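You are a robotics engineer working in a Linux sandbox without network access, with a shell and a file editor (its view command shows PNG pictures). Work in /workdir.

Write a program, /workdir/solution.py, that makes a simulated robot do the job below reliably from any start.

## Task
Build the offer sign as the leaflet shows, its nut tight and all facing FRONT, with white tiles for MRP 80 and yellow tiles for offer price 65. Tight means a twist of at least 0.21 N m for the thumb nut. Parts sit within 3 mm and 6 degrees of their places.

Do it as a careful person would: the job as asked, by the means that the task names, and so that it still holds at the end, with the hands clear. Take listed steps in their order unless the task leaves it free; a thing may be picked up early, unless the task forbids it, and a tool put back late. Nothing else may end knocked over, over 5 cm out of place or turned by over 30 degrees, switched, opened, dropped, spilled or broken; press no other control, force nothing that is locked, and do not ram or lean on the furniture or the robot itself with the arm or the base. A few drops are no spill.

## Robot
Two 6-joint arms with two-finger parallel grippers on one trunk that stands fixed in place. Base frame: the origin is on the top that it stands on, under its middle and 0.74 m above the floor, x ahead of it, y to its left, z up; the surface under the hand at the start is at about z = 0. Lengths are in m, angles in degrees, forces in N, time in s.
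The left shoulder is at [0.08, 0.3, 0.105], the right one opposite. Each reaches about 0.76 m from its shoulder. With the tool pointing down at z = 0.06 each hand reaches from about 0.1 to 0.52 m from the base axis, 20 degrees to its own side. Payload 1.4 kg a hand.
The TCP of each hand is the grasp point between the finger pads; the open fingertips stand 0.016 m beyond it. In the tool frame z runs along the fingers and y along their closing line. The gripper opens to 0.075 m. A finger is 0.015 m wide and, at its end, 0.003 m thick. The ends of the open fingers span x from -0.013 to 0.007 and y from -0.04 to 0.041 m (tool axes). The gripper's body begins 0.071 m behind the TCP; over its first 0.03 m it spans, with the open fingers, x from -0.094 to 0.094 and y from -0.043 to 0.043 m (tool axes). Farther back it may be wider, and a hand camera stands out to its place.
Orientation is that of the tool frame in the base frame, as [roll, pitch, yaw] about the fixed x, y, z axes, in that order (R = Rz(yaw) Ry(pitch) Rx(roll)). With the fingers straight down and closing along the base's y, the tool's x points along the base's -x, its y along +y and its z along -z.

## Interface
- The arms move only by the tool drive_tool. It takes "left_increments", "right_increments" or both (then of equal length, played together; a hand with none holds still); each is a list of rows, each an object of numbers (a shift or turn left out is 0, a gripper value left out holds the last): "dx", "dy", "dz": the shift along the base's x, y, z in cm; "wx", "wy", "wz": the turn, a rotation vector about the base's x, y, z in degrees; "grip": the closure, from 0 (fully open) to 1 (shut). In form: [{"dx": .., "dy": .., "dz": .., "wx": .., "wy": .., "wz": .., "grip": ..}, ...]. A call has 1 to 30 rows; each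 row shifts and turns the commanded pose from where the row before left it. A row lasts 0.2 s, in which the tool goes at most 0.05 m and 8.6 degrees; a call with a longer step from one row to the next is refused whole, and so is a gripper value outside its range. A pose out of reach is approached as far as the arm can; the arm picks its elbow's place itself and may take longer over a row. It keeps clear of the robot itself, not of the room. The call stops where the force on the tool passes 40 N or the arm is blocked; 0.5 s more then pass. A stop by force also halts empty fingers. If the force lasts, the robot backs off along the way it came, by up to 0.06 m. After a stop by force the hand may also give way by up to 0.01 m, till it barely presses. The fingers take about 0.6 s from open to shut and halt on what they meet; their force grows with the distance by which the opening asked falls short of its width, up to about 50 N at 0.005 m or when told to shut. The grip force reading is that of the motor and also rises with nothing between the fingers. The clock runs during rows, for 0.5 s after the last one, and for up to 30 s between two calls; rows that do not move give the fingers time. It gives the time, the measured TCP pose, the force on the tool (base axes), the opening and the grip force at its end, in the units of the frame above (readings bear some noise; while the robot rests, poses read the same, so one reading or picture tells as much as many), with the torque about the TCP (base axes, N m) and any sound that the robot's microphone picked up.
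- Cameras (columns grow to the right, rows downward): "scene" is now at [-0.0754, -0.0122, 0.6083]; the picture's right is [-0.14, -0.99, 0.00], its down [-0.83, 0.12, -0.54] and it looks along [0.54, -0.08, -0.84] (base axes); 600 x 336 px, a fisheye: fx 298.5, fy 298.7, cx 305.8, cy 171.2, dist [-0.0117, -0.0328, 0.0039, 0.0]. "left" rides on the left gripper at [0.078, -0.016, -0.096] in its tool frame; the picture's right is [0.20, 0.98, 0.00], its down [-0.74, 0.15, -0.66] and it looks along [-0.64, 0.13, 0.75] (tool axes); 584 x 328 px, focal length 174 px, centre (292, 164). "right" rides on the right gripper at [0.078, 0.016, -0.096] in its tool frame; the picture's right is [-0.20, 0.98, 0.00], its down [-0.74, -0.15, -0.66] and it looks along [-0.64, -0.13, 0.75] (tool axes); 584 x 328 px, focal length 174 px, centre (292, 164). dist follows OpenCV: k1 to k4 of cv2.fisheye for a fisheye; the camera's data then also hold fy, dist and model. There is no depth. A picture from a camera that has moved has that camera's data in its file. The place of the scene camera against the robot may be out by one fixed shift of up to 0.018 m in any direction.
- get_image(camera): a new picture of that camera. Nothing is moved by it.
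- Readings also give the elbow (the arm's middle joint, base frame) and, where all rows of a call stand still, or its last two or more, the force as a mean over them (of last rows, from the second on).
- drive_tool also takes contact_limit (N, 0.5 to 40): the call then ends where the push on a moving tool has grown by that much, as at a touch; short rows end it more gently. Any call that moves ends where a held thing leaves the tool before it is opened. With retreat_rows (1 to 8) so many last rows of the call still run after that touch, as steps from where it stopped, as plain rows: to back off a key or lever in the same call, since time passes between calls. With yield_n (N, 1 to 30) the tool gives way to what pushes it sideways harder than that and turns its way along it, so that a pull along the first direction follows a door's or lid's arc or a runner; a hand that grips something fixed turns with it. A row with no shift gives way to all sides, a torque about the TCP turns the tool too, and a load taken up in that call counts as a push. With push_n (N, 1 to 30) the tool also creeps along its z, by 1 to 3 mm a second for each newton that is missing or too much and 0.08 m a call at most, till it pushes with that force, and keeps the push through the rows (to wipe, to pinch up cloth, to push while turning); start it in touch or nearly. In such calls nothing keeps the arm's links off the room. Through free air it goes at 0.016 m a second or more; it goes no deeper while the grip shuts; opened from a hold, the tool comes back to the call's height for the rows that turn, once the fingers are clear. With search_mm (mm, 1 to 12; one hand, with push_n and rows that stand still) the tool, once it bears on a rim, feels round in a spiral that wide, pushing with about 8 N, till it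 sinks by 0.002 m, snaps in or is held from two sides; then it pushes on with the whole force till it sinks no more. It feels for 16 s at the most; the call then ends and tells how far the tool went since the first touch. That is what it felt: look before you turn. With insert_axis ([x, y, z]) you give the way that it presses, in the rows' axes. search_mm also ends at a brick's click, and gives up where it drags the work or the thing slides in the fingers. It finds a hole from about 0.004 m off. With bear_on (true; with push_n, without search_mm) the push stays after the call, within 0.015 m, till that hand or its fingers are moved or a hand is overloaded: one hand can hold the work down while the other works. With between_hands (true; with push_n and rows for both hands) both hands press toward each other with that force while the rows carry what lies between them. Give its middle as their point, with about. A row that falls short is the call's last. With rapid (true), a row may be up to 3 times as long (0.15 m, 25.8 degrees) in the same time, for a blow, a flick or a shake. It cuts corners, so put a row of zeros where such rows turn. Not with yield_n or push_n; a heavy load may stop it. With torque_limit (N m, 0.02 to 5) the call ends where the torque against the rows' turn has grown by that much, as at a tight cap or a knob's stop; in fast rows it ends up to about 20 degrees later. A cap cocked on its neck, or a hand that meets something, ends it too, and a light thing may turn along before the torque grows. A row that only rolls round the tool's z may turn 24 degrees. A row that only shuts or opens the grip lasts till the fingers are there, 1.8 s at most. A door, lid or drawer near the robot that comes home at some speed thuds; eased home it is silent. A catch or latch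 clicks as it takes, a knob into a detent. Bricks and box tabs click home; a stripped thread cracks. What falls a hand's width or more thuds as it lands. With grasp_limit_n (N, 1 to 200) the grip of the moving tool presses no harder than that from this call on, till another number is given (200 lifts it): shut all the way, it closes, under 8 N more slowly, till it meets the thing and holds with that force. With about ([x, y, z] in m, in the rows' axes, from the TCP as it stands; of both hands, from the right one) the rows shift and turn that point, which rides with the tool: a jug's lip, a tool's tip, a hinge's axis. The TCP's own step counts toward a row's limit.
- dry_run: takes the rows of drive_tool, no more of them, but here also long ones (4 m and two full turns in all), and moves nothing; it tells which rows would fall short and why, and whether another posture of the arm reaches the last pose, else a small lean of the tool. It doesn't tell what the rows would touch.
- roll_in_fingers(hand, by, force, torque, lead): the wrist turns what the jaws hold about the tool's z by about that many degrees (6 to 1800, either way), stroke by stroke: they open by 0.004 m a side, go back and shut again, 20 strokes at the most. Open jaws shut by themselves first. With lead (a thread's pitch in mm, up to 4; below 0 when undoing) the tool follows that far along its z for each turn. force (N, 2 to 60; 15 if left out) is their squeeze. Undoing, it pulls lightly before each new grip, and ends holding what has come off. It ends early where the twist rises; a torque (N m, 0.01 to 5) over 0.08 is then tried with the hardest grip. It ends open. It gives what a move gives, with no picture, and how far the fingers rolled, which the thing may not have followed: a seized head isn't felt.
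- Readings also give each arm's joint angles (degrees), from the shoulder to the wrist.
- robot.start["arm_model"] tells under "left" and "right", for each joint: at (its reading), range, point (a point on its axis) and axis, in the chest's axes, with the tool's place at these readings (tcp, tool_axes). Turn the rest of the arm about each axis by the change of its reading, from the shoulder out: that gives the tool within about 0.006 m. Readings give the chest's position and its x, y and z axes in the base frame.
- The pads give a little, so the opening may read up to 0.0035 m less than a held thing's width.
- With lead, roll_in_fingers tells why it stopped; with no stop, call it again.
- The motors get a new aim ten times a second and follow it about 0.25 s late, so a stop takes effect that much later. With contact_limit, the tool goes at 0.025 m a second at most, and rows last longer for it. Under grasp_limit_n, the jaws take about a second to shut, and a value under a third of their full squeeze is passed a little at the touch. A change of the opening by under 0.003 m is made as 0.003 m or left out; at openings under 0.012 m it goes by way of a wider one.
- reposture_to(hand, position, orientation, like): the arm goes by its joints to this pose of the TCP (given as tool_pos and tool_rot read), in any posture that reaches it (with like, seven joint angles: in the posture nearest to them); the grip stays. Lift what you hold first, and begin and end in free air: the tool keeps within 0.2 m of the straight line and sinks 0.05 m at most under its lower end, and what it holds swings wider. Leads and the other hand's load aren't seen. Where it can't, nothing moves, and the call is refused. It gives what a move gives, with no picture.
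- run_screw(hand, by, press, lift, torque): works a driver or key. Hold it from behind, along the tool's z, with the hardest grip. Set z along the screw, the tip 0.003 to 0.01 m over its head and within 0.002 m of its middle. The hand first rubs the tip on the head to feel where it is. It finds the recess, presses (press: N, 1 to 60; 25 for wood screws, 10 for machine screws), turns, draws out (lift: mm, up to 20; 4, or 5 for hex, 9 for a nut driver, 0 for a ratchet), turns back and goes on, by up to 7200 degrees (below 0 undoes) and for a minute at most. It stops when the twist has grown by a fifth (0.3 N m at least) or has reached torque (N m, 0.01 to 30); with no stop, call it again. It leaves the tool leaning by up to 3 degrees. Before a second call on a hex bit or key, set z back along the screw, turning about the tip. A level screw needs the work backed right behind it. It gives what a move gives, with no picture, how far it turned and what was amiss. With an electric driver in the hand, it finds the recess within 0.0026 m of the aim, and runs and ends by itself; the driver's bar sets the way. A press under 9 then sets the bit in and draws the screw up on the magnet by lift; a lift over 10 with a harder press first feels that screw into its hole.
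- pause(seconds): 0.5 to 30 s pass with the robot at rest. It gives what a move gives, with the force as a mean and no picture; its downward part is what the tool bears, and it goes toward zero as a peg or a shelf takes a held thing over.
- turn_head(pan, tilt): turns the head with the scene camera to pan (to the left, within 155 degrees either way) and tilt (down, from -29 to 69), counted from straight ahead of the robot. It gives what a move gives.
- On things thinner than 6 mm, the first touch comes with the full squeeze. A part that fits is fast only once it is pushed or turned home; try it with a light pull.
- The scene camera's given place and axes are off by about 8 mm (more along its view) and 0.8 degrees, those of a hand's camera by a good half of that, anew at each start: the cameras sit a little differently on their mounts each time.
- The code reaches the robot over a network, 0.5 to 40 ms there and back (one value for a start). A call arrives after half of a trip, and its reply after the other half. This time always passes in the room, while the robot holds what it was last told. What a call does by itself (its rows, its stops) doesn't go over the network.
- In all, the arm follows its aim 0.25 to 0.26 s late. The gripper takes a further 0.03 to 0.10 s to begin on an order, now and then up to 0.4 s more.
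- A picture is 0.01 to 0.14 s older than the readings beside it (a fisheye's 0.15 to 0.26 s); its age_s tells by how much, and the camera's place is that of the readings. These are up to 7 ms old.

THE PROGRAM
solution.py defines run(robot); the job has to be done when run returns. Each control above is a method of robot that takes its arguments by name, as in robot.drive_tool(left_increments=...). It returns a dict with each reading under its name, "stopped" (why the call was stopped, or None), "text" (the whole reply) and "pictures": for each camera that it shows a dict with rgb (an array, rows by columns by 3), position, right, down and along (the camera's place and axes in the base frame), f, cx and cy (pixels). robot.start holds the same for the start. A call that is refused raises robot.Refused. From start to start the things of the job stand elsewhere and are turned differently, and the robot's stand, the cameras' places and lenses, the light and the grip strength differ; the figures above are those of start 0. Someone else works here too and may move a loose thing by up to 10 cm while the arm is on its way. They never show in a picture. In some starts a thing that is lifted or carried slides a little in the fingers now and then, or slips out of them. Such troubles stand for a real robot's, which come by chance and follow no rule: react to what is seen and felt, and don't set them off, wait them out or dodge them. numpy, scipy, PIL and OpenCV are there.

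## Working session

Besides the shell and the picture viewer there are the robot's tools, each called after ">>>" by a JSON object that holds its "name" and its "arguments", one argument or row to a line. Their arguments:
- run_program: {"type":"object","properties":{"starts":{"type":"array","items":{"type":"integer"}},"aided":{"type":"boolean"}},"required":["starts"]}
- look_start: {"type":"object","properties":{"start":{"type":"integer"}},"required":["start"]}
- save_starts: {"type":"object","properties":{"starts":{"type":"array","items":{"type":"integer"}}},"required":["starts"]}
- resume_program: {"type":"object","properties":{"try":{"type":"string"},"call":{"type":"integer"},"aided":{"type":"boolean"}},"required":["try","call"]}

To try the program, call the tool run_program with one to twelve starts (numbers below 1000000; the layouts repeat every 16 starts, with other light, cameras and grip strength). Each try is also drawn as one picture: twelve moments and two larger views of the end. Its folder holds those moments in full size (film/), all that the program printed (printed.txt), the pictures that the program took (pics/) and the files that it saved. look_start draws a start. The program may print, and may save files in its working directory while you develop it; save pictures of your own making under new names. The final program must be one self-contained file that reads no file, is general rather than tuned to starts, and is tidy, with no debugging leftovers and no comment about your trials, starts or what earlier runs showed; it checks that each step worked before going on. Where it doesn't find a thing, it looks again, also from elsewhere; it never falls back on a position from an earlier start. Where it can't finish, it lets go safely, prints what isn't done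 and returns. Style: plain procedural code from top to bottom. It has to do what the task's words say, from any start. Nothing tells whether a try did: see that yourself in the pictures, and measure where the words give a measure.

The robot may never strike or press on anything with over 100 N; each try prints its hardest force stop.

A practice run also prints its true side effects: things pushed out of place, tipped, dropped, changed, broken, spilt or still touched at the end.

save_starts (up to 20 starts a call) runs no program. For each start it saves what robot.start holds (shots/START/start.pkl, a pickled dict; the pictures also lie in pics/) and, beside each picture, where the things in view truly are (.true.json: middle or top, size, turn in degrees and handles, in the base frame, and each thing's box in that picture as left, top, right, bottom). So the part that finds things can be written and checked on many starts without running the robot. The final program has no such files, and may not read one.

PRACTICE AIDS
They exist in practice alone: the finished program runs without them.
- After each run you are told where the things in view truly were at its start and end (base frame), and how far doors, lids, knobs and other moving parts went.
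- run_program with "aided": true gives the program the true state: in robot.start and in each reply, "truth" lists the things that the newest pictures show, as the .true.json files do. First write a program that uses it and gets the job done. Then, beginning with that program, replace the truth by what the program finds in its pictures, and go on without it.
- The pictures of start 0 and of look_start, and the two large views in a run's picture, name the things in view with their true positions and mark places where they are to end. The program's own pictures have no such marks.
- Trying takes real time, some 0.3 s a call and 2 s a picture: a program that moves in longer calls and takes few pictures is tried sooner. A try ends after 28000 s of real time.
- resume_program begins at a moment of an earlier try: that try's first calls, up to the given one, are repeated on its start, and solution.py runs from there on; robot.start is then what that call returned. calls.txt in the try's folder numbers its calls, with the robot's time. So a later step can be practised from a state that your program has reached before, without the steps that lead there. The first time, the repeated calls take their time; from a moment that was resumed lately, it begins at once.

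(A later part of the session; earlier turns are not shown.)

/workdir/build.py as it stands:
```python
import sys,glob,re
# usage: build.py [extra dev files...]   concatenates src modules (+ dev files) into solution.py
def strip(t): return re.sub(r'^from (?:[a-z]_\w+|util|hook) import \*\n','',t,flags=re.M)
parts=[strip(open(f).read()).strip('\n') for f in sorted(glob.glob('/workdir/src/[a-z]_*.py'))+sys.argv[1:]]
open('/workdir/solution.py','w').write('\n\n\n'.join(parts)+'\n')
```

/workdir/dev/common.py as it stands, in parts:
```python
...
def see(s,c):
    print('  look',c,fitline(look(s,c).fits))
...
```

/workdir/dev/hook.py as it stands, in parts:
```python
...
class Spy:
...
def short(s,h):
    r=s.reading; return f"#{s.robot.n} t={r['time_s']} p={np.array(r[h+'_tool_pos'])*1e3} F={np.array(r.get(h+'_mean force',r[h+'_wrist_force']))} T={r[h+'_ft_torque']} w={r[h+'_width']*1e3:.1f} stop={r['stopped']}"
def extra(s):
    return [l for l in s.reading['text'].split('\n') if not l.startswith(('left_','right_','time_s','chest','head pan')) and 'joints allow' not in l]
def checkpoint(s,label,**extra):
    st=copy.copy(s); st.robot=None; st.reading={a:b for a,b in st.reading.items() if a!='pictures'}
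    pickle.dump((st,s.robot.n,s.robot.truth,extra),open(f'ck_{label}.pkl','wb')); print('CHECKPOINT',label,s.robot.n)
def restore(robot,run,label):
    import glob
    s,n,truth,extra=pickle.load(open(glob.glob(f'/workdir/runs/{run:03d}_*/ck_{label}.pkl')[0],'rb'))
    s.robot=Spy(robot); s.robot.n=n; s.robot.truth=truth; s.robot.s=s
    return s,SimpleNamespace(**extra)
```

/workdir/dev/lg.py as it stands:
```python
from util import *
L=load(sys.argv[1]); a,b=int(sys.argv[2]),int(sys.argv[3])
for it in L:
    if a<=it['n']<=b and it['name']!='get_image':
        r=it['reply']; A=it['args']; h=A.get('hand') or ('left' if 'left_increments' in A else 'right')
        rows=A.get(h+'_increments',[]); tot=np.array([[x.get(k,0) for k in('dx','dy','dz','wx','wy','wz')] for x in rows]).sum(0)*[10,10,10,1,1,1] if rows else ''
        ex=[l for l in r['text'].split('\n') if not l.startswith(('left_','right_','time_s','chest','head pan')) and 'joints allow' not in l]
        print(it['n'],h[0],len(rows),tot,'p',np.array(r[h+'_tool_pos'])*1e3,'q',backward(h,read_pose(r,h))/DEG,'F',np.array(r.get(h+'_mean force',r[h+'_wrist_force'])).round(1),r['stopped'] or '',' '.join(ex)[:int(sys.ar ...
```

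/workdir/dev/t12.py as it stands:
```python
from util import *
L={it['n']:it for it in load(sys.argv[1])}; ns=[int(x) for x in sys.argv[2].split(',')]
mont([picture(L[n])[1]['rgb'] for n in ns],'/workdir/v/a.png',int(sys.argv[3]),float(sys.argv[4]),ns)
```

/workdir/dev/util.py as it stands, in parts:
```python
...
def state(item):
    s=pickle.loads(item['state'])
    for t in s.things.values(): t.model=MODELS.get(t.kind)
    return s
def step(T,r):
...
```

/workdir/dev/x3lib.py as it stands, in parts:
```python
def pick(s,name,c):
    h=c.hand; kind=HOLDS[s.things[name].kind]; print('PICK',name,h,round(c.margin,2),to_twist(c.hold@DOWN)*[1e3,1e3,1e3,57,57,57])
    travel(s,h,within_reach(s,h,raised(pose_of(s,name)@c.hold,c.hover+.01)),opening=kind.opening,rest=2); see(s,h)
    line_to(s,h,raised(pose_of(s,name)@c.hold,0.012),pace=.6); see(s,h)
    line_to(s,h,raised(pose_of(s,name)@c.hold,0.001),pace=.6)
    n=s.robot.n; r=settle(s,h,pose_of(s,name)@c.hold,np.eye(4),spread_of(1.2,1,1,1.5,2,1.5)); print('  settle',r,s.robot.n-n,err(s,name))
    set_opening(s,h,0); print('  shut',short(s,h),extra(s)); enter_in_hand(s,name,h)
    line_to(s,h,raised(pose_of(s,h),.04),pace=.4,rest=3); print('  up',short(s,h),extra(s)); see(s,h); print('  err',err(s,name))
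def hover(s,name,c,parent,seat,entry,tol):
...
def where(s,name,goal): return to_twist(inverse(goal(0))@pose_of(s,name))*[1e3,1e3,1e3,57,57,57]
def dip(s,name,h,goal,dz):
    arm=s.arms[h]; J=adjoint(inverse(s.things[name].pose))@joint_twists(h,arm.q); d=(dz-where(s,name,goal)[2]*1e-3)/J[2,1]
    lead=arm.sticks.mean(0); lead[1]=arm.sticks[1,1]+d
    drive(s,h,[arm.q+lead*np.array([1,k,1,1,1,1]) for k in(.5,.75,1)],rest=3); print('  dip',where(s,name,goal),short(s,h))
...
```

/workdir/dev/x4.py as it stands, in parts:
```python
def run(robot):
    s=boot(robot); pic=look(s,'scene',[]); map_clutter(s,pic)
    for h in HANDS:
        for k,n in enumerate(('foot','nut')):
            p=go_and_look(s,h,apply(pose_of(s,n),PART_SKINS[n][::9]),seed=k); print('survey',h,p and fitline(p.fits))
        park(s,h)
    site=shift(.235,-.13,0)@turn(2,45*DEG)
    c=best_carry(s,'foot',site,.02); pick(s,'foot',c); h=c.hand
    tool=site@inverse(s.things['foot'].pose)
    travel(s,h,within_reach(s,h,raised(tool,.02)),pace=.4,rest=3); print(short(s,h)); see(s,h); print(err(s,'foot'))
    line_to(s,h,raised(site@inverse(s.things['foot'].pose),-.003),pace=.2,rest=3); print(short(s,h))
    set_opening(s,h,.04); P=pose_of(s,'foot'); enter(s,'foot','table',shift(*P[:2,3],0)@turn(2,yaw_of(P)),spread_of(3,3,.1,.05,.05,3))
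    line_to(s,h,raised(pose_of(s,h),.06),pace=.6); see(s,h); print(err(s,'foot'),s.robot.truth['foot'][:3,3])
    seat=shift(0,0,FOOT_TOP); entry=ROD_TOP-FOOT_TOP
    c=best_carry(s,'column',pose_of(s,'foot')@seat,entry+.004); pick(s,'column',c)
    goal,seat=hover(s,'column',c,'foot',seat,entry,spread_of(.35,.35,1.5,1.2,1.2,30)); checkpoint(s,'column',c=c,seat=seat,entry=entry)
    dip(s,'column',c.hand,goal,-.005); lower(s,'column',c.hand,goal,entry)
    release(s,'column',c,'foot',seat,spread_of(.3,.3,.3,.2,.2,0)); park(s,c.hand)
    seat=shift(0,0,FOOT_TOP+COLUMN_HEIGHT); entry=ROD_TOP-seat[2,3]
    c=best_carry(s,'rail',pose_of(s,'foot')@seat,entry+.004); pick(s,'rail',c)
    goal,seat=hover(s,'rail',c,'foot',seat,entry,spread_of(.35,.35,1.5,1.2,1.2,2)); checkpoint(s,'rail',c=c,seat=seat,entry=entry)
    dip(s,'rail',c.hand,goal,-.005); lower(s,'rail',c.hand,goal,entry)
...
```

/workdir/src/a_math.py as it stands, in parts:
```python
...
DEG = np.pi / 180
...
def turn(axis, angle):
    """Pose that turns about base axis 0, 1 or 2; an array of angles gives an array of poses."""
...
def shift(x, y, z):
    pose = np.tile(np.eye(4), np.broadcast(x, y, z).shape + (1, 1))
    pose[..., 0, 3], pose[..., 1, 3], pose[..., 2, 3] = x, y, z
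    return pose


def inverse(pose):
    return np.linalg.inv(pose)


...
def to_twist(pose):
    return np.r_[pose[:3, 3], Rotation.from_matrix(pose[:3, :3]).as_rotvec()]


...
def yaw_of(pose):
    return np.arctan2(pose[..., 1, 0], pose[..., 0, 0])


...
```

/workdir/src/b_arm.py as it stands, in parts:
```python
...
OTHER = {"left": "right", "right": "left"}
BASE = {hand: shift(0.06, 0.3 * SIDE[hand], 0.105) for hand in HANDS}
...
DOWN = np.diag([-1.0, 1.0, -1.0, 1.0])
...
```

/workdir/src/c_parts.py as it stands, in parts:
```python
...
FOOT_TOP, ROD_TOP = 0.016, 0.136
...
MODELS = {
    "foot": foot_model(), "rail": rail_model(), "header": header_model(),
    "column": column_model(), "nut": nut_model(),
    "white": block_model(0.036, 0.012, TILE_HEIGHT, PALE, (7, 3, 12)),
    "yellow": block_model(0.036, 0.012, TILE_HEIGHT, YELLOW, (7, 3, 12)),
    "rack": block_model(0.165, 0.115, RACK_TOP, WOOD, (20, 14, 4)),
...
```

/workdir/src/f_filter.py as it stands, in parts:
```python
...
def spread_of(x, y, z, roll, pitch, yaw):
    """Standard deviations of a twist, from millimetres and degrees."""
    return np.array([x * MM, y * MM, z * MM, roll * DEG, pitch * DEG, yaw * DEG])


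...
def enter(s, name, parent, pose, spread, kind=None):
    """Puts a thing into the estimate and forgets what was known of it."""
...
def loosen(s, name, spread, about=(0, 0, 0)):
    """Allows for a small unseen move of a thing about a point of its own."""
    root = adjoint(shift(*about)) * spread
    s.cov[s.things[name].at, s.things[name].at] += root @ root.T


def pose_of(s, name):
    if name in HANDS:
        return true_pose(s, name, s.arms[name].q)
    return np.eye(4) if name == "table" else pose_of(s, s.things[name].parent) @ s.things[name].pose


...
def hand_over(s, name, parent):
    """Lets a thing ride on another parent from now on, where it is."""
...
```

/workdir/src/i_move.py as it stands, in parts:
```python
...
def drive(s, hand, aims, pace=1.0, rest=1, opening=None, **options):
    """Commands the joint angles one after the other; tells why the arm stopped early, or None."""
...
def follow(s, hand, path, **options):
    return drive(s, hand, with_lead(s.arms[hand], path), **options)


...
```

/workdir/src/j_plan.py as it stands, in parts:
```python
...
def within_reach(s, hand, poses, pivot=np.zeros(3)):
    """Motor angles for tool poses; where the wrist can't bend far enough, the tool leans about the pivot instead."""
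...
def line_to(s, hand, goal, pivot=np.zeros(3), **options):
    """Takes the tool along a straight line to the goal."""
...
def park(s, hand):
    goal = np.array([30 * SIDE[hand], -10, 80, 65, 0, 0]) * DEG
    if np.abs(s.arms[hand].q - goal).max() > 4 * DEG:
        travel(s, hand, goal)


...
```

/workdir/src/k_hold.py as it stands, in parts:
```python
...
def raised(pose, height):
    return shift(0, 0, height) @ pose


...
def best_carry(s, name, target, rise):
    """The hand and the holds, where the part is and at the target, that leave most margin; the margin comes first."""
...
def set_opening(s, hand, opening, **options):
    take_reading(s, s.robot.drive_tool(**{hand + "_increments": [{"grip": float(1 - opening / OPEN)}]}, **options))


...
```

```bash
cd /workdir && python - <<'E'
t=open('dev/x4.py').read()
a=t.index("    site=shift"); b=t.index("    seat=shift(0,0,FOOT_TOP);")
t=t[:a]+t[b:]
open('dev/x4.py','w').write(t)
E
python build.py dev/hook.py dev/common.py dev/x3lib.py dev/x4.py
```

```text
(no output)
```

>>> {"name": "run_program", "arguments": {
  "starts": [3],
  "aided": true
}}

```text
start 3: the program ran to its end; ended at 270 s after 110 calls; force stops 0; side effects: sign rail is still touched; sign nut is still touched; picture: runs/013_start3/film.png
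truly, at the start (base frame, m): sign foot middle [0.165, -0.127, 0.068], turned -155.0 degrees; sign column middle [0.211, 0.199, 0.035], turned -171.0 degrees; price rail middle [0.363, -0.17, 0.017], turned -60.0 degrees; zero tile middle [0.19, -0.29, 0.037], turned -90.0 degrees; five tile middle [0.26, -0.29, 0.037], turned -90.0 degrees; six tile middle [0.26, -0.34, 0.037], turned -90.0 degrees; header board middle [0.285, 0.125, 0.071], turned 0.0 degrees; thumb nut middle [0.204, 0.059, 0.008], turned 94.0 degrees; flush block carton middle [0.399, 0.36, 0.035], turned -88.0 degrees; rose soap carton middle [0.321, 0.36, 0.043], turned -93.0 degrees; flush block carton middle [0.399, 0.455, 0.035], turned -92.0 degrees; moth ball carton middle [0.243, 0.36, 0.037], turned -89.0 degrees; seven tile middle [0.26, -0.39, 0.037], turned -90.0 degrees; rose soap carton middle [0.321, 0.455, 0.043], turned -88.0 degrees; leaflet middle [0.569, -0.156, 0.133], turned -89.0 degrees; three tile middle [0.19, -0.34, 0.037], turned -90.0 degrees
truly, at the end (base frame, m): sign foot middle [0.165, -0.127, 0.068], turned -155.0 degrees; sign column middle [0.165, -0.127, 0.051], turned -140.0 degrees; price rail middle [0.165, -0.127, 0.104], turned -129.0 degrees; zero tile middle [0.19, -0.29, 0.037], turned -90.0 degrees; eight tile middle [0.19, -0.39, 0.037], turned -90.0 degrees; five tile middle [0.26, -0.29, 0.037], turned -90.0 degrees; six tile middle [0.26, -0.34, 0.037], turned -90.0 degrees; header board middle [0.285, 0.125, 0.071], turned 0.0 degrees; thumb nut middle [0.165, -0.127, 0.135], turned -129.0 degrees; three tile middle [0.19, -0.34, 0.037], turned -90.0 degrees; seven tile middle [0.26, -0.39, 0.037], turned -90.0 degrees; leaflet middle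 [0.569, -0.156, 0.133], turned -89.0 degrees; rose soap carton middle [0.321, 0.36, 0.043], turned -93.0 degrees; moth ball carton middle [0.243, 0.36, 0.037], turned -89.0 degrees; flush block carton middle [0.399, 0.36, 0.035], turned -88.0 degrees; air freshener carton middle [0.165, 0.36, 0.039], turned -86.0 degrees
.8 stop=None []
  up #89 t=145.8 p=[209.5  42.9  54.1] F=[ 0.28 -0.52 -4.12] T=[0.07, -0.03, 0.08] w=30.8 stop=None []
  look right foot:0.83 rail:0.96 head:0.91 stan:1.00 nut:0.85
  err [-0.12 -0.03 -0.55  0.73  0.67 89.69]
  look right foot:1.00 rail:0.94 head:0.93 rack:1.00 stan:0.92 nut:0.70 t3:0.96 t4:0.92
  obs foot:1.00 rail:0.98 rack:0.97 nut:0.33! t0:0.54 t1:0.53 t2:0.53 t3:0.71 t4:0.63 t5:0.95 [-0.32 -0.43 -0.28  0.25 -0.5  89.22]
  look right foot:1.00 rail:1.00 head:0.87 rack:1.00 stan:0.94 nut:0.65 t3:0.96 t4:1.00
  look left foot:1.00 rail:0.99 rack:0.97 nut:0.17! t0:0.54 t1:0.53 t2:0.58 t3:0.71 t4:0.74 t5:0.89
  settle 0.4 1 off [ 0.39 -0.2   2.91 -0.19  0.22  0.31] err [-0.05 -0.12 -0.04 -0.27  0.01 89.25] [-0.4  -0.21  0.05 -0.04  0.03 -0.03]
  look right foot:0.98 rail:1.00 head:0.90 rack:1.00 stan:0.92 nut:0.65 t3:0.96 t4:1.00
  look left foot:1.00 rail:0.99 rack:1.00 nut:0.22! t0:0.54 t1:0.53 t2:0.58 t3:0.71 t4:0.68 t5:0.95
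  settle 0.32 1 off [ 0.37 -0.31  3.32 -0.16 -0.05  0.36] err [ 0.02 -0.19 -0.63 -0.04 -0.19 89.29] [-0.42 -0.2   0.05 -0.04  0.03 -0.03]
  settle 0.83 1
CHECKPOINT nut 102
  dip [ 0.74 -0.09 -3.47 -0.23  2.25 -0.14] #103 t=166.1 p=[ 168.5 -136.3  153.3] F=[-2.09 -1.24 -0.6 ] T=[-0.04, -0.02, -0.02] w=30.8 stop=None
   truth [('nut', array([ 165., -126.,  133.]), -35), ('rail', array([ 165., -128.,   86.]), -155), ('foot', array([ 165., -127.,    0.]), -155)]
#105 t=203.2 p=[ 168.8 -134.3  145.5] F=[3.6 2.6 1.4] T=[0.25, -0.05, 0.11] w=31.5 stop=the arm has no room for the strokes ['fingers rolled: 97.0', 'strokes: 4', 'stopped: the arm has no room for the strokes']
   truth [('nut', array([ 165., -127.,  127.]), -128), ('rail', array([ 165., -128.,   86.]), -155), ('foot', array([ 165., -127.,    0.]), -155)]
#107 t=230.5 p=[ 169.9 -136.   138.1] F=[3.3 1.8 3. ] T=[-0.04, -0.01, 0.04] w=31.8 stop=the arm has no room for the strokes ['fingers rolled: 3.0', 'strokes: 3', 'stopped: the arm has no room for the strokes']
   truth [('nut', array([ 165., -127.,  127.]), -129), ('rail', array([ 165., -128.,   86.]), -142), ('foot', array([ 165., -127.,    0.]), -155)]
#109 t=269.7 p=[ 169.8 -136.7  138.3] F=[-0.6  0.4 -0.8] T=[-0.01, -0.08, -0.02] w=31.8 stop=the arm has no room for the strokes ['fingers rolled: 2.0', 'strokes: 4', 'stopped: the arm has no room for the strokes']
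   truth [('nut', array([ 165., -127.,  127.]), -129), ('rail', array([ 165., -127.,   87.]), -129), ('foot', array([ 165., -127.,    0.]), -155)]
```

```bash
cd /workdir && grep -v '  look' runs/013_start3/printed.txt | cut -c1-190 | sed -n 5,48p; cd dev; python lg.py 13 103 110 0; python t12.py 13 102,104,106,108,110 3 1.1
```

```text
PICK column left 1.0 [  0.     0.    35.   -43.32   0.   173.75]
  settle 0.7620673599927352 0 [ 0.32 -0.07  0.   -0.   -0.   -0.  ]
  shut #17 t=35.9 p=[208.7 201.   36.2] F=[1.4  0.68 2.98] T=[0.04, 0.01, -0.09] w=25.2 stop=None []
  up #18 t=38.2 p=[209.4 200.7  73.2] F=[ 0.07  1.33 -4.45] T=[0.01, -0.06, -0.03] w=25.2 stop=None []
  err [ -0.09  -0.14   0.49  -0.65  -0.29 179.91]
  obs None [   0.47    0.34   -0.     -2.33   -1.08 -179.58]
  settle 0.91 7 off [ 1.25 -0.5   0.95  1.07 -0.65  1.14] err [  -0.93    0.29   -0.03   -1.04   -1.69 -179.89] [-0.21 -0.12  0.02 -0.   -0.    0.01]
  settle 0.54 6 off [ 0.31  0.01  2.35  0.3  -0.36 -0.22] err [   0.03    0.07   -0.63   -0.56   -0.48 -179.26] [-0.21 -0.14  0.02 -0.   -0.    0.01]
  settle 0.88 0
CHECKPOINT column 39
  dip [ 0.44 -0.36 -6.43  1.54 -0.58 -0.26] #40 t=63.0 p=[ 167.3 -126.5  166.1] F=[-3.15  4.46 -1.88] T=[-0.03, -0.05, -0.01] w=25.2 stop=None
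  lower -0.036425368062506375 [  0.64   0.04 -45.38   1.15  -0.3    0.08] #41 t=65.7 p=[ 166.8 -126.6  128. ] F=[ 5.65 -8.25  1.38] T=[0.09, -0.07, -0.04] w=25.2 stop=None
  lower -0.07538406101086534 [ -0.19   1.5  -78.01   0.46  -0.1    0.18] #42 t=67.8 p=[ 163.8 -126.5   95.3] F=[ 3.18 -4.37  1.35] T=[0.06, -0.05, -0.01] w=25.2 stop=None
  lower -0.10800802537061749 [  -0.15    0.1  -107.15   -0.27    0.04    0.11] #43 t=70.0 p=[ 164.2 -127.6   65.2] F=[-0.02 -0.46  2.  ] T=[0.13, 0.0, 0.08] w=25.2 stop=None
  lower -0.12100000000000001 [  -0.13    0.06 -120.2    -0.28    0.04    0.1 ] #44 t=71.5 p=[ 164.1 -127.8   52.1] F=[ 0.3  -0.29  2.54] T=[0.13, -0.04, 0.07] w=25.2 stop=None
  placed [ 165. -128.   16.] [ -0.09   0.56  -0.01   0.06   0.1  179.98] [-0.11 -0.31  0.02 -0.01 -0.    0.04]
PICK rail right 1.0 [  0.     0.    21.5   10.93  -0.   178.74]
  settle 0.7268566996718046 1 [ 0.16  0.16 -0.   -0.01 -0.    0.4 ]
  shut #56 t=91.5 p=[ 360.8 -177.5   20.7] F=[-3.14 -1.66  0.82] T=[0.02, -0.09, -0.02] w=28.0 stop=None []
  up #57 t=94.0 p=[ 357.2 -178.8   54.6] F=[-0.18 -0.37 -5.18] T=[0.02, -0.1, 0.01] w=28.0 stop=None []
  err [-0.45 -0.02 -0.74 -2.19  0.14  0.42]
  obs foot:1.00 rail:0.95 rack:0.81 colu:1.00 t0:0.86 t1:0.82 t3:0.88 [-0.08 -0.85  0.12  0.31 -0.69  0.01]
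  settle 0.66 0 off [-0.58 -0.11  3.19  0.25 -0.37 -0.22] err [ 0.1  -0.96  0.23  0.23 -0.36 -0.23] [-0.36 -0.24  0.04 -0.02  0.02 -0.  ]
  settle 0.88 3 off [-0.47  0.12  3.15  0.2  -0.51  0.94] err [ 0.08 -0.18  0.19  0.18 -0.5  -0.05] [-0.38 -0.2   0.04 -0.02  0.02  0.  ]
  settle 0.89 1
CHECKPOINT rail 71
  dip [-1.29 -0.67 -5.75  1.42 -3.09  0.57] #72 t=113.7 p=[ 170.2 -133.5  153.3] F=[-2.04 -0.74  0.05] T=[-0.02, -0.02, -0.04] w=28.0 stop=None
  lower -0.03575263999789649 [ -0.57   0.55 -36.84   0.31  -0.18  -0.4 ] #73 t=116.5 p=[ 168.8 -135.3  121.9] F=[4.34 3.4  2.1 ] T=[-0.04, 0.01, 0.07] w=28.0 stop=None
  lower -0.051000000000000004 [ -0.02   0.32 -50.23  -0.06   0.     0.01] #74 t=118.0 p=[ 167.8 -135.3  108.5] F=[3.22 3.66 2.63] T=[-0.09, 0.01, -0.08] w=28.0 stop=None
  placed [ 165. -128.   86.] [-0.46  0.33  0.06 -0.22  0.08  0.03] [-0.39 -0.21  0.04 -0.03  0.02 -0.06]
PICK nut right 0.21 [ 0.    0.   18.5   0.    0.   89.54]
  settle 0.41692814745665496 1 [ 0.01 -0.03 -0.01  0.    0.    0.  ]
  shut #88 t=143.3 p=[210.1  46.3  19.5] F=[-0.44 -3.3   1.1 ] T=[0.01, 0.0, 0.06] w=30.8 stop=None []
  up #89 t=145.8 p=[209.5  42.9  54.1] F=[ 0.28 -0.52 -4.12] T=[0.07, -0.03, 0.08] w=30.8 stop=None []
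  err [-0.12 -0.03 -0.55  0.73  0.67 89.69]
  obs foot:1.00 rail:0.98 rack:0.97 nut:0.33! t0:0.54 t1:0.53 t2:0.53 t3:0.71 t4:0.63 t5:0.95 [-0.32 -0.43 -0.28  0.25 -0.5  89.22]
  settle 0.4 1 off [ 0.39 -0.2   2.91 -0.19  0.22  0.31] err [-0.05 -0.12 -0.04 -0.27  0.01 89.25] [-0.4  -0.21  0.05 -0.04  0.03 -0.03]
  settle 0.32 1 off [ 0.37 -0.31  3.32 -0.16 -0.05  0.36] err [ 0.02 -0.19 -0.63 -0.04 -0.19 89.29] [-0.42 -0.2   0.05 -0.04  0.03 -0.03]
  settle 0.83 1
CHECKPOINT nut 102
  dip [ 0.74 -0.09 -3.47 -0.23  2.25 -0.14] #103 t=166.1 p=[ 168.5 -136.3  153.3] F=[-2.09 -1.24 -0.6 ] T=[-0.04, -0.02, -0.02] w=30.8 stop=None
   truth [('nut', array([ 165., -126.,  133.]), -35), ('rail', array([ 165., -128.,   86.]), -155), ('foot', array([ 165., -127.,    0.]), -155)]
#105 t=203.2 p=[ 168.8 -134.3  145.5] F=[3.6 2.6 1.4] T=[0.25, -0.05, 0.11] w=31.5 stop=the arm has no room for the strokes ['fingers rolled: 97.0', 'strokes: 4', 'stopped: the arm has no ro
   truth [('nut', array([ 165., -127.,  127.]), -128), ('rail', array([ 165., -128.,   86.]), -155), ('foot', array([ 165., -127.,    0.]), -155)]
103 r 6 [  2.69   2.89 -13.26  -3.52   2.46   0.58] p [ 168.5 -136.3  153.3] q [ 55.41  -2.61 101.7   85.5   -0.37   3.3 ] F [-2.1 -1.2 -0.6]  
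105 r 0  p [ 168.8 -134.3  145.5] q [ 44.13  -8.97 108.79  87.45   0.1   81.27] F [3.6 2.6 1.4] the arm has no room for the strokes 
107 r 0  p [ 169.9 -136.   138.1] q [ 44.55 -14.36 114.03  88.19  -0.25 117.45] F [3.3 1.8 3. ] the arm has no room for the strokes 
109 r 0  p [ 169.8 -136.7  138.3] q [ 44.01 -14.22 113.97  88.42  -0.68 116.96] F [-0.6  0.4 -0.8] the arm has no room for the strokes Traceback (most recent call last):
  File "/workdir/dev/t12.py", line 3, in <module>
    mont([picture(L[n])[1]['rgb'] for n in ns],'/workdir/v/a.png',int(sys.argv[3]),float(sys.argv[4]),ns)
          ~~~~~~~^^^^^^
  File "/workdir/dev/util.py", line 33, in picture
    (c,p),=item['reply']['pictures'].items(); return c,{**p,'rgb':cv2.imdecode(p['rgb'],1)}
    ^^^^^^
ValueError: not enough values to unpack (expected 1, got 0)
```

View /workdir/runs/013_start3/film.png

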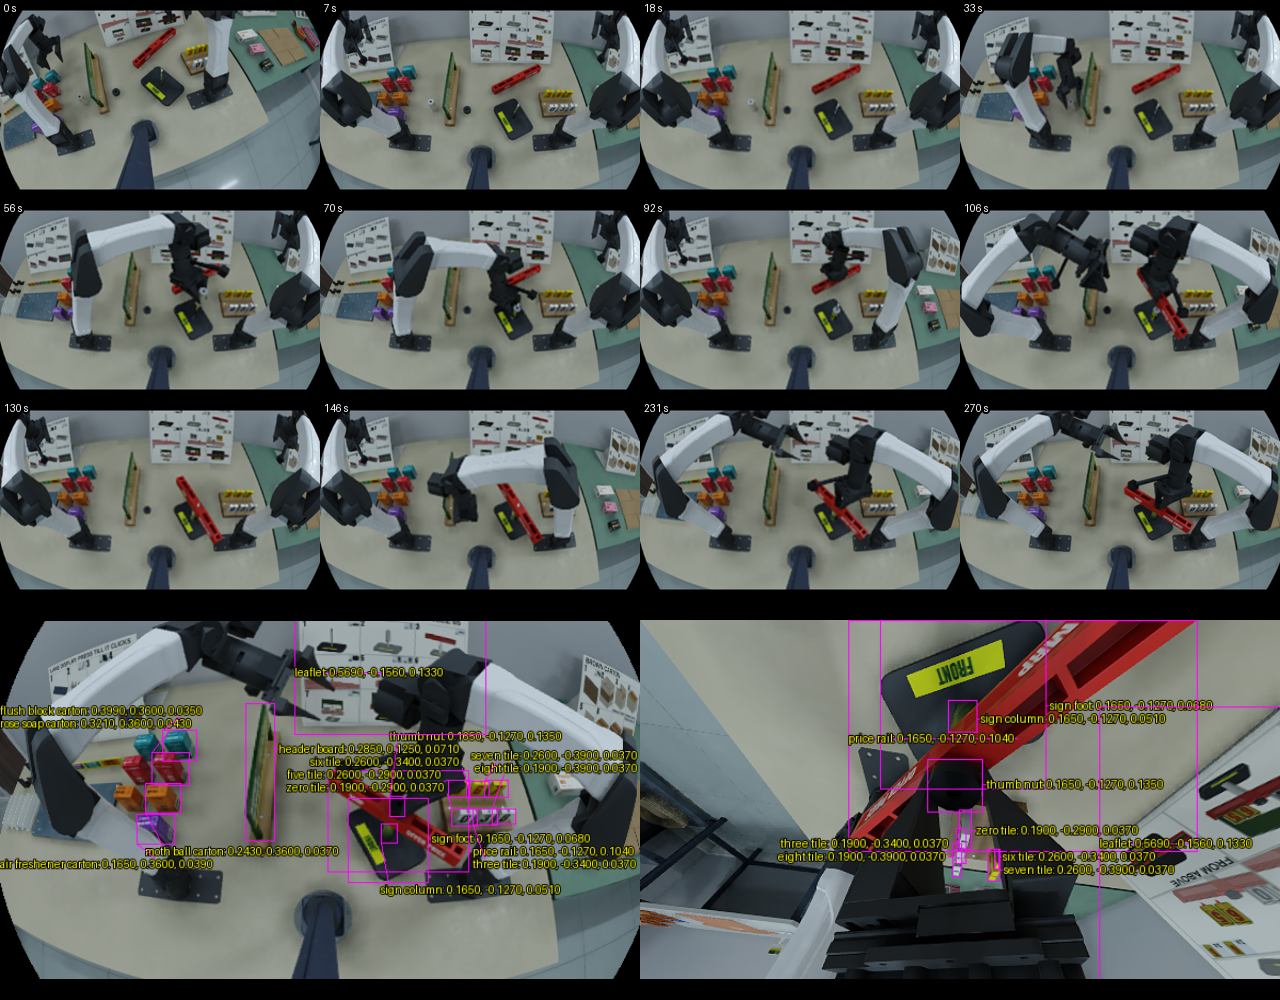

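```bash
cd /workdir && cat > dev/x6.py <<'E'
def tr(s,names=('nut','rail','foot')): return ' '.join(f"{n}:{(s.robot.truth[n][:3,3]*1e3).round(0)},{round(yaw_of(s.robot.truth[n])/DEG)}" for n in names)
def arc(s,h,z0,z1,a0,a1):
    axis=shift(*pose_of(s,'foot')[:3,3]); az=np.arctan2(*(axis-BASE[h])[1::-1,3])
    n=int(abs(a1-a0)/(6*DEG))+2
    return within_reach(s,h,axis@shift(0,0,np.linspace(z0,z1,n))@turn(2,az+np.linspace(a0,a1,n))@DOWN)
def run(robot):
    s,x=restore(robot,13,'nut'); h=x.c.hand
    goal=lambda dz: pose_of(s,'foot')@raised(x.seat,x.entry+dz)
    dip(s,'nut',h,goal,-.004); inh=s.things['nut'].pose
    line_to(s,h,goal(-.011)@inverse(inh),inh[:3,3],pace=.3,rest=3); print(where(s,'nut',goal),short(s,h),tr(s))
    z=.127+.0205; A=75*DEG
    set_opening(s,h,.046); print(short(s,h),tr(s))
    follow(s,h,arc(s,h,z,z,0,A),rest=2)
    for k in range(18):
        set_opening(s,h,0); w=s.arms[h].width
        r=follow(s,h,arc(s,h,z-.001,z-.0015,A,-A),rest=2,torque_limit=.3); q=s.arms[h].q; a=s.arms[h].aim
        print(k,short(s,h),(a-q)/DEG,tr(s),extra(s)); z-=.0005; z=max(z,.1415)
        if r: checkpoint(s,'tight',h=h); break
        set_opening(s,h,.046); follow(s,h,arc(s,h,z,z,-A,A),rest=1)
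E
python build.py dev/hook.py dev/common.py dev/x3lib.py dev/x6.py
```

```text
(no output)
```

>>> {"name": "resume_program", "arguments": {
  "try": "013_start3",
  "call": 102,
  "aided": true
}}

```text
start 3: the program ran to its end; ended at 174 s after 6 calls; force stops 0; side effects: sign nut is still touched; picture: runs/014_start3/film.png
truly, at the start (base frame, m): sign foot middle [0.165, -0.127, 0.068], turned -155.0 degrees; sign column middle [0.211, 0.199, 0.035], turned -171.0 degrees; price rail middle [0.363, -0.17, 0.017], turned -60.0 degrees; zero tile middle [0.19, -0.29, 0.037], turned -90.0 degrees; five tile middle [0.26, -0.29, 0.037], turned -90.0 degrees; six tile middle [0.26, -0.34, 0.037], turned -90.0 degrees; header board middle [0.285, 0.125, 0.071], turned 0.0 degrees; thumb nut middle [0.204, 0.059, 0.008], turned 94.0 degrees; flush block carton middle [0.399, 0.36, 0.035], turned -88.0 degrees; rose soap carton middle [0.321, 0.36, 0.043], turned -93.0 degrees; flush block carton middle [0.399, 0.455, 0.035], turned -92.0 degrees; moth ball carton middle [0.243, 0.36, 0.037], turned -89.0 degrees; seven tile middle [0.26, -0.39, 0.037], turned -90.0 degrees; rose soap carton middle [0.321, 0.455, 0.043], turned -88.0 degrees; leaflet middle [0.569, -0.156, 0.133], turned -89.0 degrees; three tile middle [0.19, -0.34, 0.037], turned -90.0 degrees
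truly, at the end (base frame, m): sign foot middle [0.165, -0.127, 0.068], turned -155.0 degrees; sign column middle [0.165, -0.128, 0.051], turned -140.0 degrees; price rail middle [0.165, -0.128, 0.103], turned -155.0 degrees; zero tile middle [0.19, -0.29, 0.037], turned -90.0 degrees; eight tile middle [0.19, -0.39, 0.037], turned -90.0 degrees; five tile middle [0.26, -0.29, 0.037], turned -90.0 degrees; six tile middle [0.26, -0.34, 0.037], turned -90.0 degrees; header board middle [0.285, 0.125, 0.071], turned 0.0 degrees; thumb nut middle [0.165, -0.127, 0.135], turned -38.0 degrees; three tile middle [0.19, -0.34, 0.037], turned -90.0 degrees; seven tile middle [0.26, -0.39, 0.037], turned -90.0 degrees; leaflet middle [0.569, -0.156, 0.133], turned -89.0 degrees; rose soap carton middle [0.321, 0.36, 0.043], turned -93.0 degrees; moth ball carton middle [0.243, 0.36, 0.037], turned -89.0 degrees; flush block carton middle [0.399, 0.36, 0.035], turned -88.0 degrees; air freshener carton middle [0.165, 0.36, 0.039], turned -86.0 degrees
  dip [ 0.73 -0.1  -3.55 -0.23  2.25 -0.14] #103 t=166.1 p=[ 168.5 -136.3  153.2] F=[-1.64 -1.3   0.43] T=[-0.02, -0.07, 0.01] w=30.8 stop=None
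[ 0.31  0.24 -8.93 -0.03  0.1   0.12] #104 t=167.6 p=[ 167.5 -136.8  147.6] F=[3.7  5.4  5.31] T=[-0.37, 0.09, -0.04] w=30.8 stop=None nut:[ 165. -127.  127.],-34 rail:[ 165. -128.   86.],-155 foot:[ 165. -127.    0.],-155
#105 t=168.5 p=[ 167.7 -137.   146.1] F=[2.96 4.59 3.47] T=[-0.08, -0.02, -0.04] w=45.8 stop=None nut:[ 165. -127.  127.],-34 rail:[ 165. -128.   86.],-155 foot:[ 165. -127.    0.],-155
0 #108 t=174.4 p=[ 170.6 -140.4  149.5] F=[-0.5  2.4  1.4] T=[0.32, -0.44, -0.08] w=30.1 stop=stopped in row 4 (right hand): the torque grew by the amount asked; the commanded pose is now the measured one [0. 0. 0. 0. 0. 0.] nut:[ 165. -127.  127.],-38 rail:[ 165. -128.   86.],-155 foot:[ 165. -127.    0.],-155 ['stopped in row 4 (right hand): the torque grew by the amount asked; the commanded pose is now the measured one']
CHECKPOINT tight 108
```

```bash
cd /workdir && python - <<'E'
t=open('dev/x6.py').read()
t=t.replace("set_opening(s,h,0); w=","set_opening(s,h,0,grasp_limit_n=8); w=").replace(",torque_limit=.3)",")").replace("if r: checkpoint(s,'tight',h=h); break","checkpoint(s,f'turn{k}',h=h)").replace("print(k,short(s,h),","print(k,short(s,h),s.reading[h+'_gripper_force'],")
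t=t.replace("tr(s),extra","tr(s,('nut','rail')),extra")
open('dev/x6.py','w').write(t)
E
sed -i "s/; print('CHECKPOINT',label,s.robot.n)/; label[:4]=='turn' or print('CHECKPOINT',label,s.robot.n)/" dev/hook.py
python build.py dev/hook.py dev/common.py dev/x3lib.py dev/x6.py
```

```text
(no output)
```

>>> {"name": "resume_program", "arguments": {
  "try": "013_start3",
  "call": 102,
  "aided": true
}}

```text
start 3: the program ran to its end; ended at 444 s after 76 calls; force stops 0; side effects: none; picture: runs/015_start3/film.png
truly, at the start (base frame, m): sign foot middle [0.165, -0.127, 0.068], turned -155.0 degrees; sign column middle [0.211, 0.199, 0.035], turned -171.0 degrees; price rail middle [0.363, -0.17, 0.017], turned -60.0 degrees; zero tile middle [0.19, -0.29, 0.037], turned -90.0 degrees; five tile middle [0.26, -0.29, 0.037], turned -90.0 degrees; six tile middle [0.26, -0.34, 0.037], turned -90.0 degrees; header board middle [0.285, 0.125, 0.071], turned 0.0 degrees; thumb nut middle [0.204, 0.059, 0.008], turned 94.0 degrees; flush block carton middle [0.399, 0.36, 0.035], turned -88.0 degrees; rose soap carton middle [0.321, 0.36, 0.043], turned -93.0 degrees; flush block carton middle [0.399, 0.455, 0.035], turned -92.0 degrees; moth ball carton middle [0.243, 0.36, 0.037], turned -89.0 degrees; seven tile middle [0.26, -0.39, 0.037], turned -90.0 degrees; rose soap carton middle [0.321, 0.455, 0.043], turned -88.0 degrees; leaflet middle [0.569, -0.156, 0.133], turned -89.0 degrees; three tile middle [0.19, -0.34, 0.037], turned -90.0 degrees
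truly, at the end (base frame, m): sign foot middle [0.165, -0.127, 0.068], turned -155.0 degrees; sign column middle [0.165, -0.128, 0.051], turned -140.0 degrees; price rail middle [0.165, -0.128, 0.103], turned -155.0 degrees; zero tile middle [0.19, -0.29, 0.037], turned -90.0 degrees; eight tile middle [0.19, -0.39, 0.037], turned -90.0 degrees; five tile middle [0.26, -0.29, 0.037], turned -90.0 degrees; six tile middle [0.26, -0.34, 0.037], turned -90.0 degrees; header board middle [0.285, 0.125, 0.071], turned 0.0 degrees; thumb nut middle [0.165, -0.127, 0.128], turned -55.0 degrees; three tile middle [0.19, -0.34, 0.037], turned -90.0 degrees; seven tile middle [0.26, -0.39, 0.037], turned -90.0 degrees; leaflet middle [0.569, -0.156, 0.133], turned -89.0 degrees; rose soap carton middle [0.321, 0.36, 0.043], turned -93.0 degrees; moth ball carton middle [0.243, 0.36, 0.037], turned -89.0 degrees; flush block carton middle [0.399, 0.36, 0.035], turned -88.0 degrees; air freshener carton middle [0.165, 0.36, 0.039], turned -86.0 degrees
4  1.32  0.35  0.25  0.97] nut:[ 165. -127.  124.],152 rail:[ 165. -128.   86.],-155 []
6 #132 t=271.1 p=[ 168.7 -134.9  144.3] F=[2.33 4.23 3.38] T=[0.16, -0.07, 0.09] w=31.1 stop=None 5.5 [-0.17 -1.32  1.26  0.34  0.51  1.18] nut:[ 165. -127.  124.],3 rail:[ 165. -128.   86.],-155 []
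7 #136 t=286.2 p=[ 166.5 -134.3  144.1] F=[2.07 4.23 2.36] T=[0.07, -0.13, 0.09] w=31.1 stop=None 6.2 [-0.14 -1.23  1.11  0.21  0.11  0.94] nut:[ 165. -127.  123.],-147 rail:[ 165. -128.   86.],-155 []
8 #140 t=301.3 p=[ 167.2 -134.3  144.1] F=[1.75 4.56 3.33] T=[0.09, -0.14, 0.12] w=31.1 stop=None 6.2 [-0.17 -1.3   1.32  0.15  0.91  1.1 ] nut:[ 165. -127.  123.],64 rail:[ 165. -128.   86.],-155 []
9 #144 t=316.4 p=[ 167.2 -134.2  144.1] F=[2.   4.25 2.91] T=[0.11, -0.06, 0.08] w=31.1 stop=None 6.1 [-0.02 -1.65  1.63 -0.17  0.13  1.3 ] nut:[ 165. -127.  122.],-86 rail:[ 165. -128.   86.],-155 []
10 #148 t=331.5 p=[ 166.7 -134.3  142.9] F=[2.61 3.73 2.74] T=[0.19, -0.06, 0.09] w=31.1 stop=None 6.2 [ 0.02 -1.57  1.38 -0.05  0.24  1.21] nut:[ 165. -127.  122.],124 rail:[ 165. -128.   86.],-155 []
11 #152 t=346.5 p=[ 166.9 -134.2  142.5] F=[1.9  4.04 3.08] T=[0.17, -0.05, 0.1] w=31.1 stop=None 6.2 [-0.17 -1.54  1.45 -0.08  0.96  0.82] nut:[ 165. -127.  121.],-26 rail:[ 165. -128.   86.],-155 []
12 #156 t=361.6 p=[ 166.7 -133.8  142.1] F=[1.07 4.47 2.55] T=[0.22, -0.04, 0.09] w=31.1 stop=None 6.1 [-0.03 -2.11  1.79 -0.41  1.33  1.3 ] nut:[ 165. -127.  121.],-176 rail:[ 165. -128.   86.],-155 []
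13 #160 t=376.7 p=[ 166.5 -133.5  142.5] F=[1.76 4.39 2.64] T=[0.15, -0.05, 0.08] w=31.1 stop=None 5.8 [-0.23 -2.03  1.86 -0.46  1.29  0.98] nut:[ 165. -127.  120.],35 rail:[ 165. -128.   86.],-155 []
14 #164 t=391.9 p=[ 168.6 -134.4  141.9] F=[2.55 3.66 2.81] T=[0.14, -0.02, 0.18] w=31.5 stop=None 7.9 [ 0.05 -1.93  1.74 -0.01 -0.17  1.94] nut:[ 165. -127.  120.],-47 rail:[ 165. -128.   86.],-155 []
15 #168 t=406.9 p=[ 171.4 -135.2  141.4] F=[2.62 3.96 2.67] T=[0.18, 0.01, 0.19] w=31.5 stop=None 7.7 [ 0.23 -2.05  1.86  0.14  0.2   1.68] nut:[ 165. -127.  120.],-48 rail:[ 165. -128.   86.],-155 []
16 #172 t=422.0 p=[ 178.7 -137.8  140. ] F=[4.29 2.77 3.3 ] T=[0.1, 0.0, 0.09] w=29.4 stop=None 4.1 [ 0.53 -2.19  2.04  0.72 -1.75  1.58] nut:[ 165. -127.  120.],-51 rail:[ 165. -128.   86.],-155 []
17 #176 t=437.1 p=[ 162.6 -132.5  141.4] F=[0.63 5.91 1.77] T=[0.15, 0.04, 0.14] w=31.1 stop=None 5.4 [-0.27 -2.4   1.57 -0.67  2.49  1.45] nut:[ 165. -127.  120.],-55 rail:[ 165. -128.   86.],-155 []
```

```bash
cd /workdir && python - <<'E'
t=open('dev/x6.py').read(); t=t[:t.index('def run(')]
open('dev/x6lib.py','w').write(t)
open('dev/x7.py','w').write('''
def run(robot):
    s,x=restore(robot,15,'turn14'); h=x.h; z=.1412
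    set_opening(s,h,.046); follow(s,h,arc(s,h,z,z,-75*DEG,60*DEG),rest=1); a=s.arms[h]; a.aim=a.q+np.clip(a.aim-a.q,*a.sticks)
    follow(s,h,arc(s,h,z,z,60*DEG,50*DEG),rest=3); print('free',short(s,h))
    set_opening(s,h,0,grasp_limit_n=200); print(short(s,h),s.reading[h+'_gripper_force']); checkpoint(s,'grip',h=h)
    for k in range(22):
        r=follow(s,h,arc(s,h,z,z,(50-4*k)*DEG,(46-4*k)*DEG)[1:],rest=3)
        print(k,s.reading[h+'_ft_torque'],round(a.q[5]/DEG,2),round((a.aim-a.q)[5]/DEG,2),[round(yaw_of(s.robot.truth[n])/DEG) for n in('nut','rail','column','foot')],extra(s))
''')
E
python build.py dev/hook.py dev/common.py dev/x3lib.py dev/x6lib.py dev/x7.py
```

```text
(no output)
```

>>> {"name": "resume_program", "arguments": {
  "try": "015_start3",
  "call": 164,
  "aided": true
}}

```text
start 3: the program ran to its end; ended at 430 s after 26 calls; force stops 0; side effects: sign nut is still touched; picture: runs/016_start3/film.png
truly, at the start (base frame, m): sign foot middle [0.165, -0.127, 0.068], turned -155.0 degrees; sign column middle [0.211, 0.199, 0.035], turned -171.0 degrees; price rail middle [0.363, -0.17, 0.017], turned -60.0 degrees; zero tile middle [0.19, -0.29, 0.037], turned -90.0 degrees; five tile middle [0.26, -0.29, 0.037], turned -90.0 degrees; six tile middle [0.26, -0.34, 0.037], turned -90.0 degrees; header board middle [0.285, 0.125, 0.071], turned 0.0 degrees; thumb nut middle [0.204, 0.059, 0.008], turned 94.0 degrees; flush block carton middle [0.399, 0.36, 0.035], turned -88.0 degrees; rose soap carton middle [0.321, 0.36, 0.043], turned -93.0 degrees; flush block carton middle [0.399, 0.455, 0.035], turned -92.0 degrees; moth ball carton middle [0.243, 0.36, 0.037], turned -89.0 degrees; seven tile middle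 [0.26, -0.39, 0.037], turned -90.0 degrees; rose soap carton middle [0.321, 0.455, 0.043], turned -88.0 degrees; leaflet middle [0.569, -0.156, 0.133], turned -89.0 degrees; three tile middle [0.19, -0.34, 0.037], turned -90.0 degrees
truly, at the end (base frame, m): sign foot middle [0.167, -0.125, 0.068], turned -171.0 degrees; sign column middle [0.167, -0.126, 0.051], turned -157.0 degrees; price rail middle [0.167, -0.126, 0.103], turned -172.0 degrees; zero tile middle [0.19, -0.29, 0.037], turned -90.0 degrees; eight tile middle [0.19, -0.39, 0.037], turned -90.0 degrees; five tile middle [0.26, -0.29, 0.037], turned -90.0 degrees; six tile middle [0.26, -0.34, 0.037], turned -90.0 degrees; header board middle [0.285, 0.125, 0.071], turned 0.0 degrees; thumb nut middle [0.167, -0.125, 0.128], turned -101.0 degrees; three tile middle [0.19, -0.34, 0.037], turned -90.0 degrees; seven tile middle [0.26, -0.39, 0.037], turned -90.0 degrees; leaflet middle [0.569, -0.156, 0.133], turned -89.0 degrees; rose soap carton middle [0.321, 0.36, 0.043], turned -93.0 degrees; moth ball carton middle [0.243, 0.36, 0.037], turned -89.0 degrees; flush block carton middle [0.399, 0.36, 0.035], turned -88.0 degrees; air freshener carton middle [0.165, 0.36, 0.039], turned -86.0 degrees
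free #167 t=400.0 p=[ 169.1 -137.6  139.9] F=[-3.66 -4.41 -3.85] T=[-0.09, -0.03, 0.07] w=45.5 stop=None
#168 t=400.9 p=[ 169.  -137.7  139.9] F=[-3.47 -4.07 -1.14] T=[-0.02, -0.21, 0.11] w=30.4 stop=None 56.7
CHECKPOINT grip 168
0 [-0.3, 0.24, 0.32] -40.78 2.62 [-49, -155, -140, -155] []
1 [0.22, -0.52, 0.35] -37.38 2.66 [-53, -155, -140, -155] []
2 [-0.1, -0.14, 0.39] -34.25 2.93 [-57, -155, -140, -155] []
3 [-0.03, 0.1, 0.46] -31.42 3.48 [-60, -155, -140, -155] []
4 [-0.26, 0.04, 0.56] -28.59 4.02 [-63, -155, -140, -155] []
5 [0.31, -0.19, 0.59] -25.38 4.17 [-67, -155, -140, -155] []
6 [-0.1, 0.11, 0.6] -22.6 4.74 [-70, -155, -140, -155] []
7 [0.02, 0.09, 0.72] -19.21 4.67 [-74, -156, -141, -156] []
8 [0.06, -0.18, 0.78] -16.35 5.13 [-76, -157, -142, -156] []
9 [-0.01, 0.02, 0.68] -12.3 4.39 [-77, -157, -142, -157] []
10 [-0.07, 0.05, 0.53] -8.31 3.71 [-77, -157, -142, -157] []
11 [-0.06, 0.08, 0.36] -4.32 3.01 [-78, -157, -142, -157] []
12 [-0.09, 0.01, 0.38] -0.91 2.9 [-78, -157, -142, -157] []
13 [-0.01, 0.07, 0.58] 1.41 3.87 [-78, -157, -142, -157] []
14 [-0.07, 0.05, 0.71] 3.98 4.61 [-80, -158, -143, -158] []
15 [0.08, -0.04, 0.73] 6.85 5.04 [-83, -160, -145, -160] []
16 [0.13, 0.17, 0.63] 10.64 4.56 [-87, -164, -149, -164] []
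17 [0.23, -0.11, 0.92] 12.7 5.8 [-89, -165, -150, -164] []
18 [0.18, -0.26, 0.92] 15.8 6.02 [-92, -166, -151, -165] []
19 [0.19, -0.04, 0.89] 19.2 5.96 [-95, -168, -153, -168] []
20 [0.12, -0.18, 0.88] 22.75 5.75 [-99, -170, -155, -170] []
21 [-0.03, -0.01, 0.93] 26.02 5.84 [-101, -172, -157, -171] []
```

```bash
cd /workdir && cat > dev/x8.py <<'E'
def heal(s,h): a=s.arms[h]; a.aim=a.q+np.clip(a.aim-a.q,*a.sticks)
def down(s,name,h,goal,zs):
    inh=s.things[name].pose
    for z in zs: line_to(s,h,goal(z)@inverse(inh),inh[:3,3],pace=.3,rest=3); print('  down',z,where(s,name,goal),short(s,h),extra(s))
def run(robot):
    s,x=restore(robot,16,'grip'); h=x.h; z=.1412
    follow(s,h,arc(s,h,z,z,50*DEG,30*DEG)[1:],rest=3); print(short(s,h))
    drive(s,h,[s.arms[h].q]); set_opening(s,h,.05); enter(s,'nut','foot',shift(0,0,.12),spread_of(.2,.2,.5,.2,.2,0))
    line_to(s,h,raised(pose_of(s,h),.04)); heal(s,h); see(s,h); park(s,'left'); park(s,h); heal(s,h)
    for name,x in (('tile 2',-.094),('tile 0',-.052)):
        seat=shift(x,0,.014); entry=.02
        c=best_carry(s,name,pose_of(s,'rail')@seat,entry+.004); pick(s,name,c); h=c.hand
        goal,seat=hover(s,name,c,'rail',seat,entry,spread_of(.4,.4,1.5,1.2,1.2,1)); checkpoint(s,name[-1],c=c,seat=seat,entry=entry)
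        dip(s,name,h,goal,-.005); down(s,name,h,goal,(-.015,-.022,-.028,-.034)); see(s,OTHER[h]); print(where(s,name,goal),tr(s,(name,'rail')))
        drive(s,h,[s.arms[h].q]); set_opening(s,h,.034); hand_over(s,name,'rail'); loosen(s,name,spread_of(1,1,2,2,2,2))
        line_to(s,h,raised(pose_of(s,h),.05),pace=.6); heal(s,h); see(s,OTHER[h]); print(to_twist(s.things[name].pose)*[1e3,1e3,1e3,57,57,57],tr(s,(name,'rail'))); park(s,OTHER[h])
    park(s,h); name='header'; seat=shift(0,0,.014)
    opts=[(best_carry(s,name,pose_of(s,'rail')@seat@turn(2,a),entry+.004),a) for a in(0,np.pi)]; print([(o.hand,o.margin) for o,a in opts])
    c,a=max(opts,key=lambda o:o[0].margin); seat=seat@turn(2,a); pick(s,name,c); h=c.hand
    goal,seat=hover(s,name,c,'rail',seat,entry,spread_of(.4,.4,1.5,1.2,.6,.25)); checkpoint(s,'header',c=c,seat=seat,entry=entry)
    dip(s,name,h,goal,-.003); down(s,name,h,goal,(-.008,-.015,-.022,-.028,-.034)); see(s,OTHER[h]); print(where(s,name,goal),tr(s,(name,'rail')))
    drive(s,h,[s.arms[h].q]); set_opening(s,h,.034); hand_over(s,name,'rail'); loosen(s,name,spread_of(1,1,2,2,2,2))
    line_to(s,h,raised(pose_of(s,h),.05),pace=.6); see(s,OTHER[h]); print(to_twist(s.things[name].pose)*[1e3,1e3,1e3,57,57,57],tr(s,(name,'rail')))
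E
python - <<'E'
t=open('/workdir/dev/hook.py').read()
t=t.replace("    s.robot=Spy(robot); s.robot.n=n","    for t in s.things.values(): t.model=MODELS.get(t.kind)\n    s.robot=Spy(robot); s.robot.n=n")
open('/workdir/dev/hook.py','w').write(t)
E
python build.py dev/hook.py dev/common.py dev/x3lib.py dev/x6lib.py dev/x8.py
```

```text
(no output)
```

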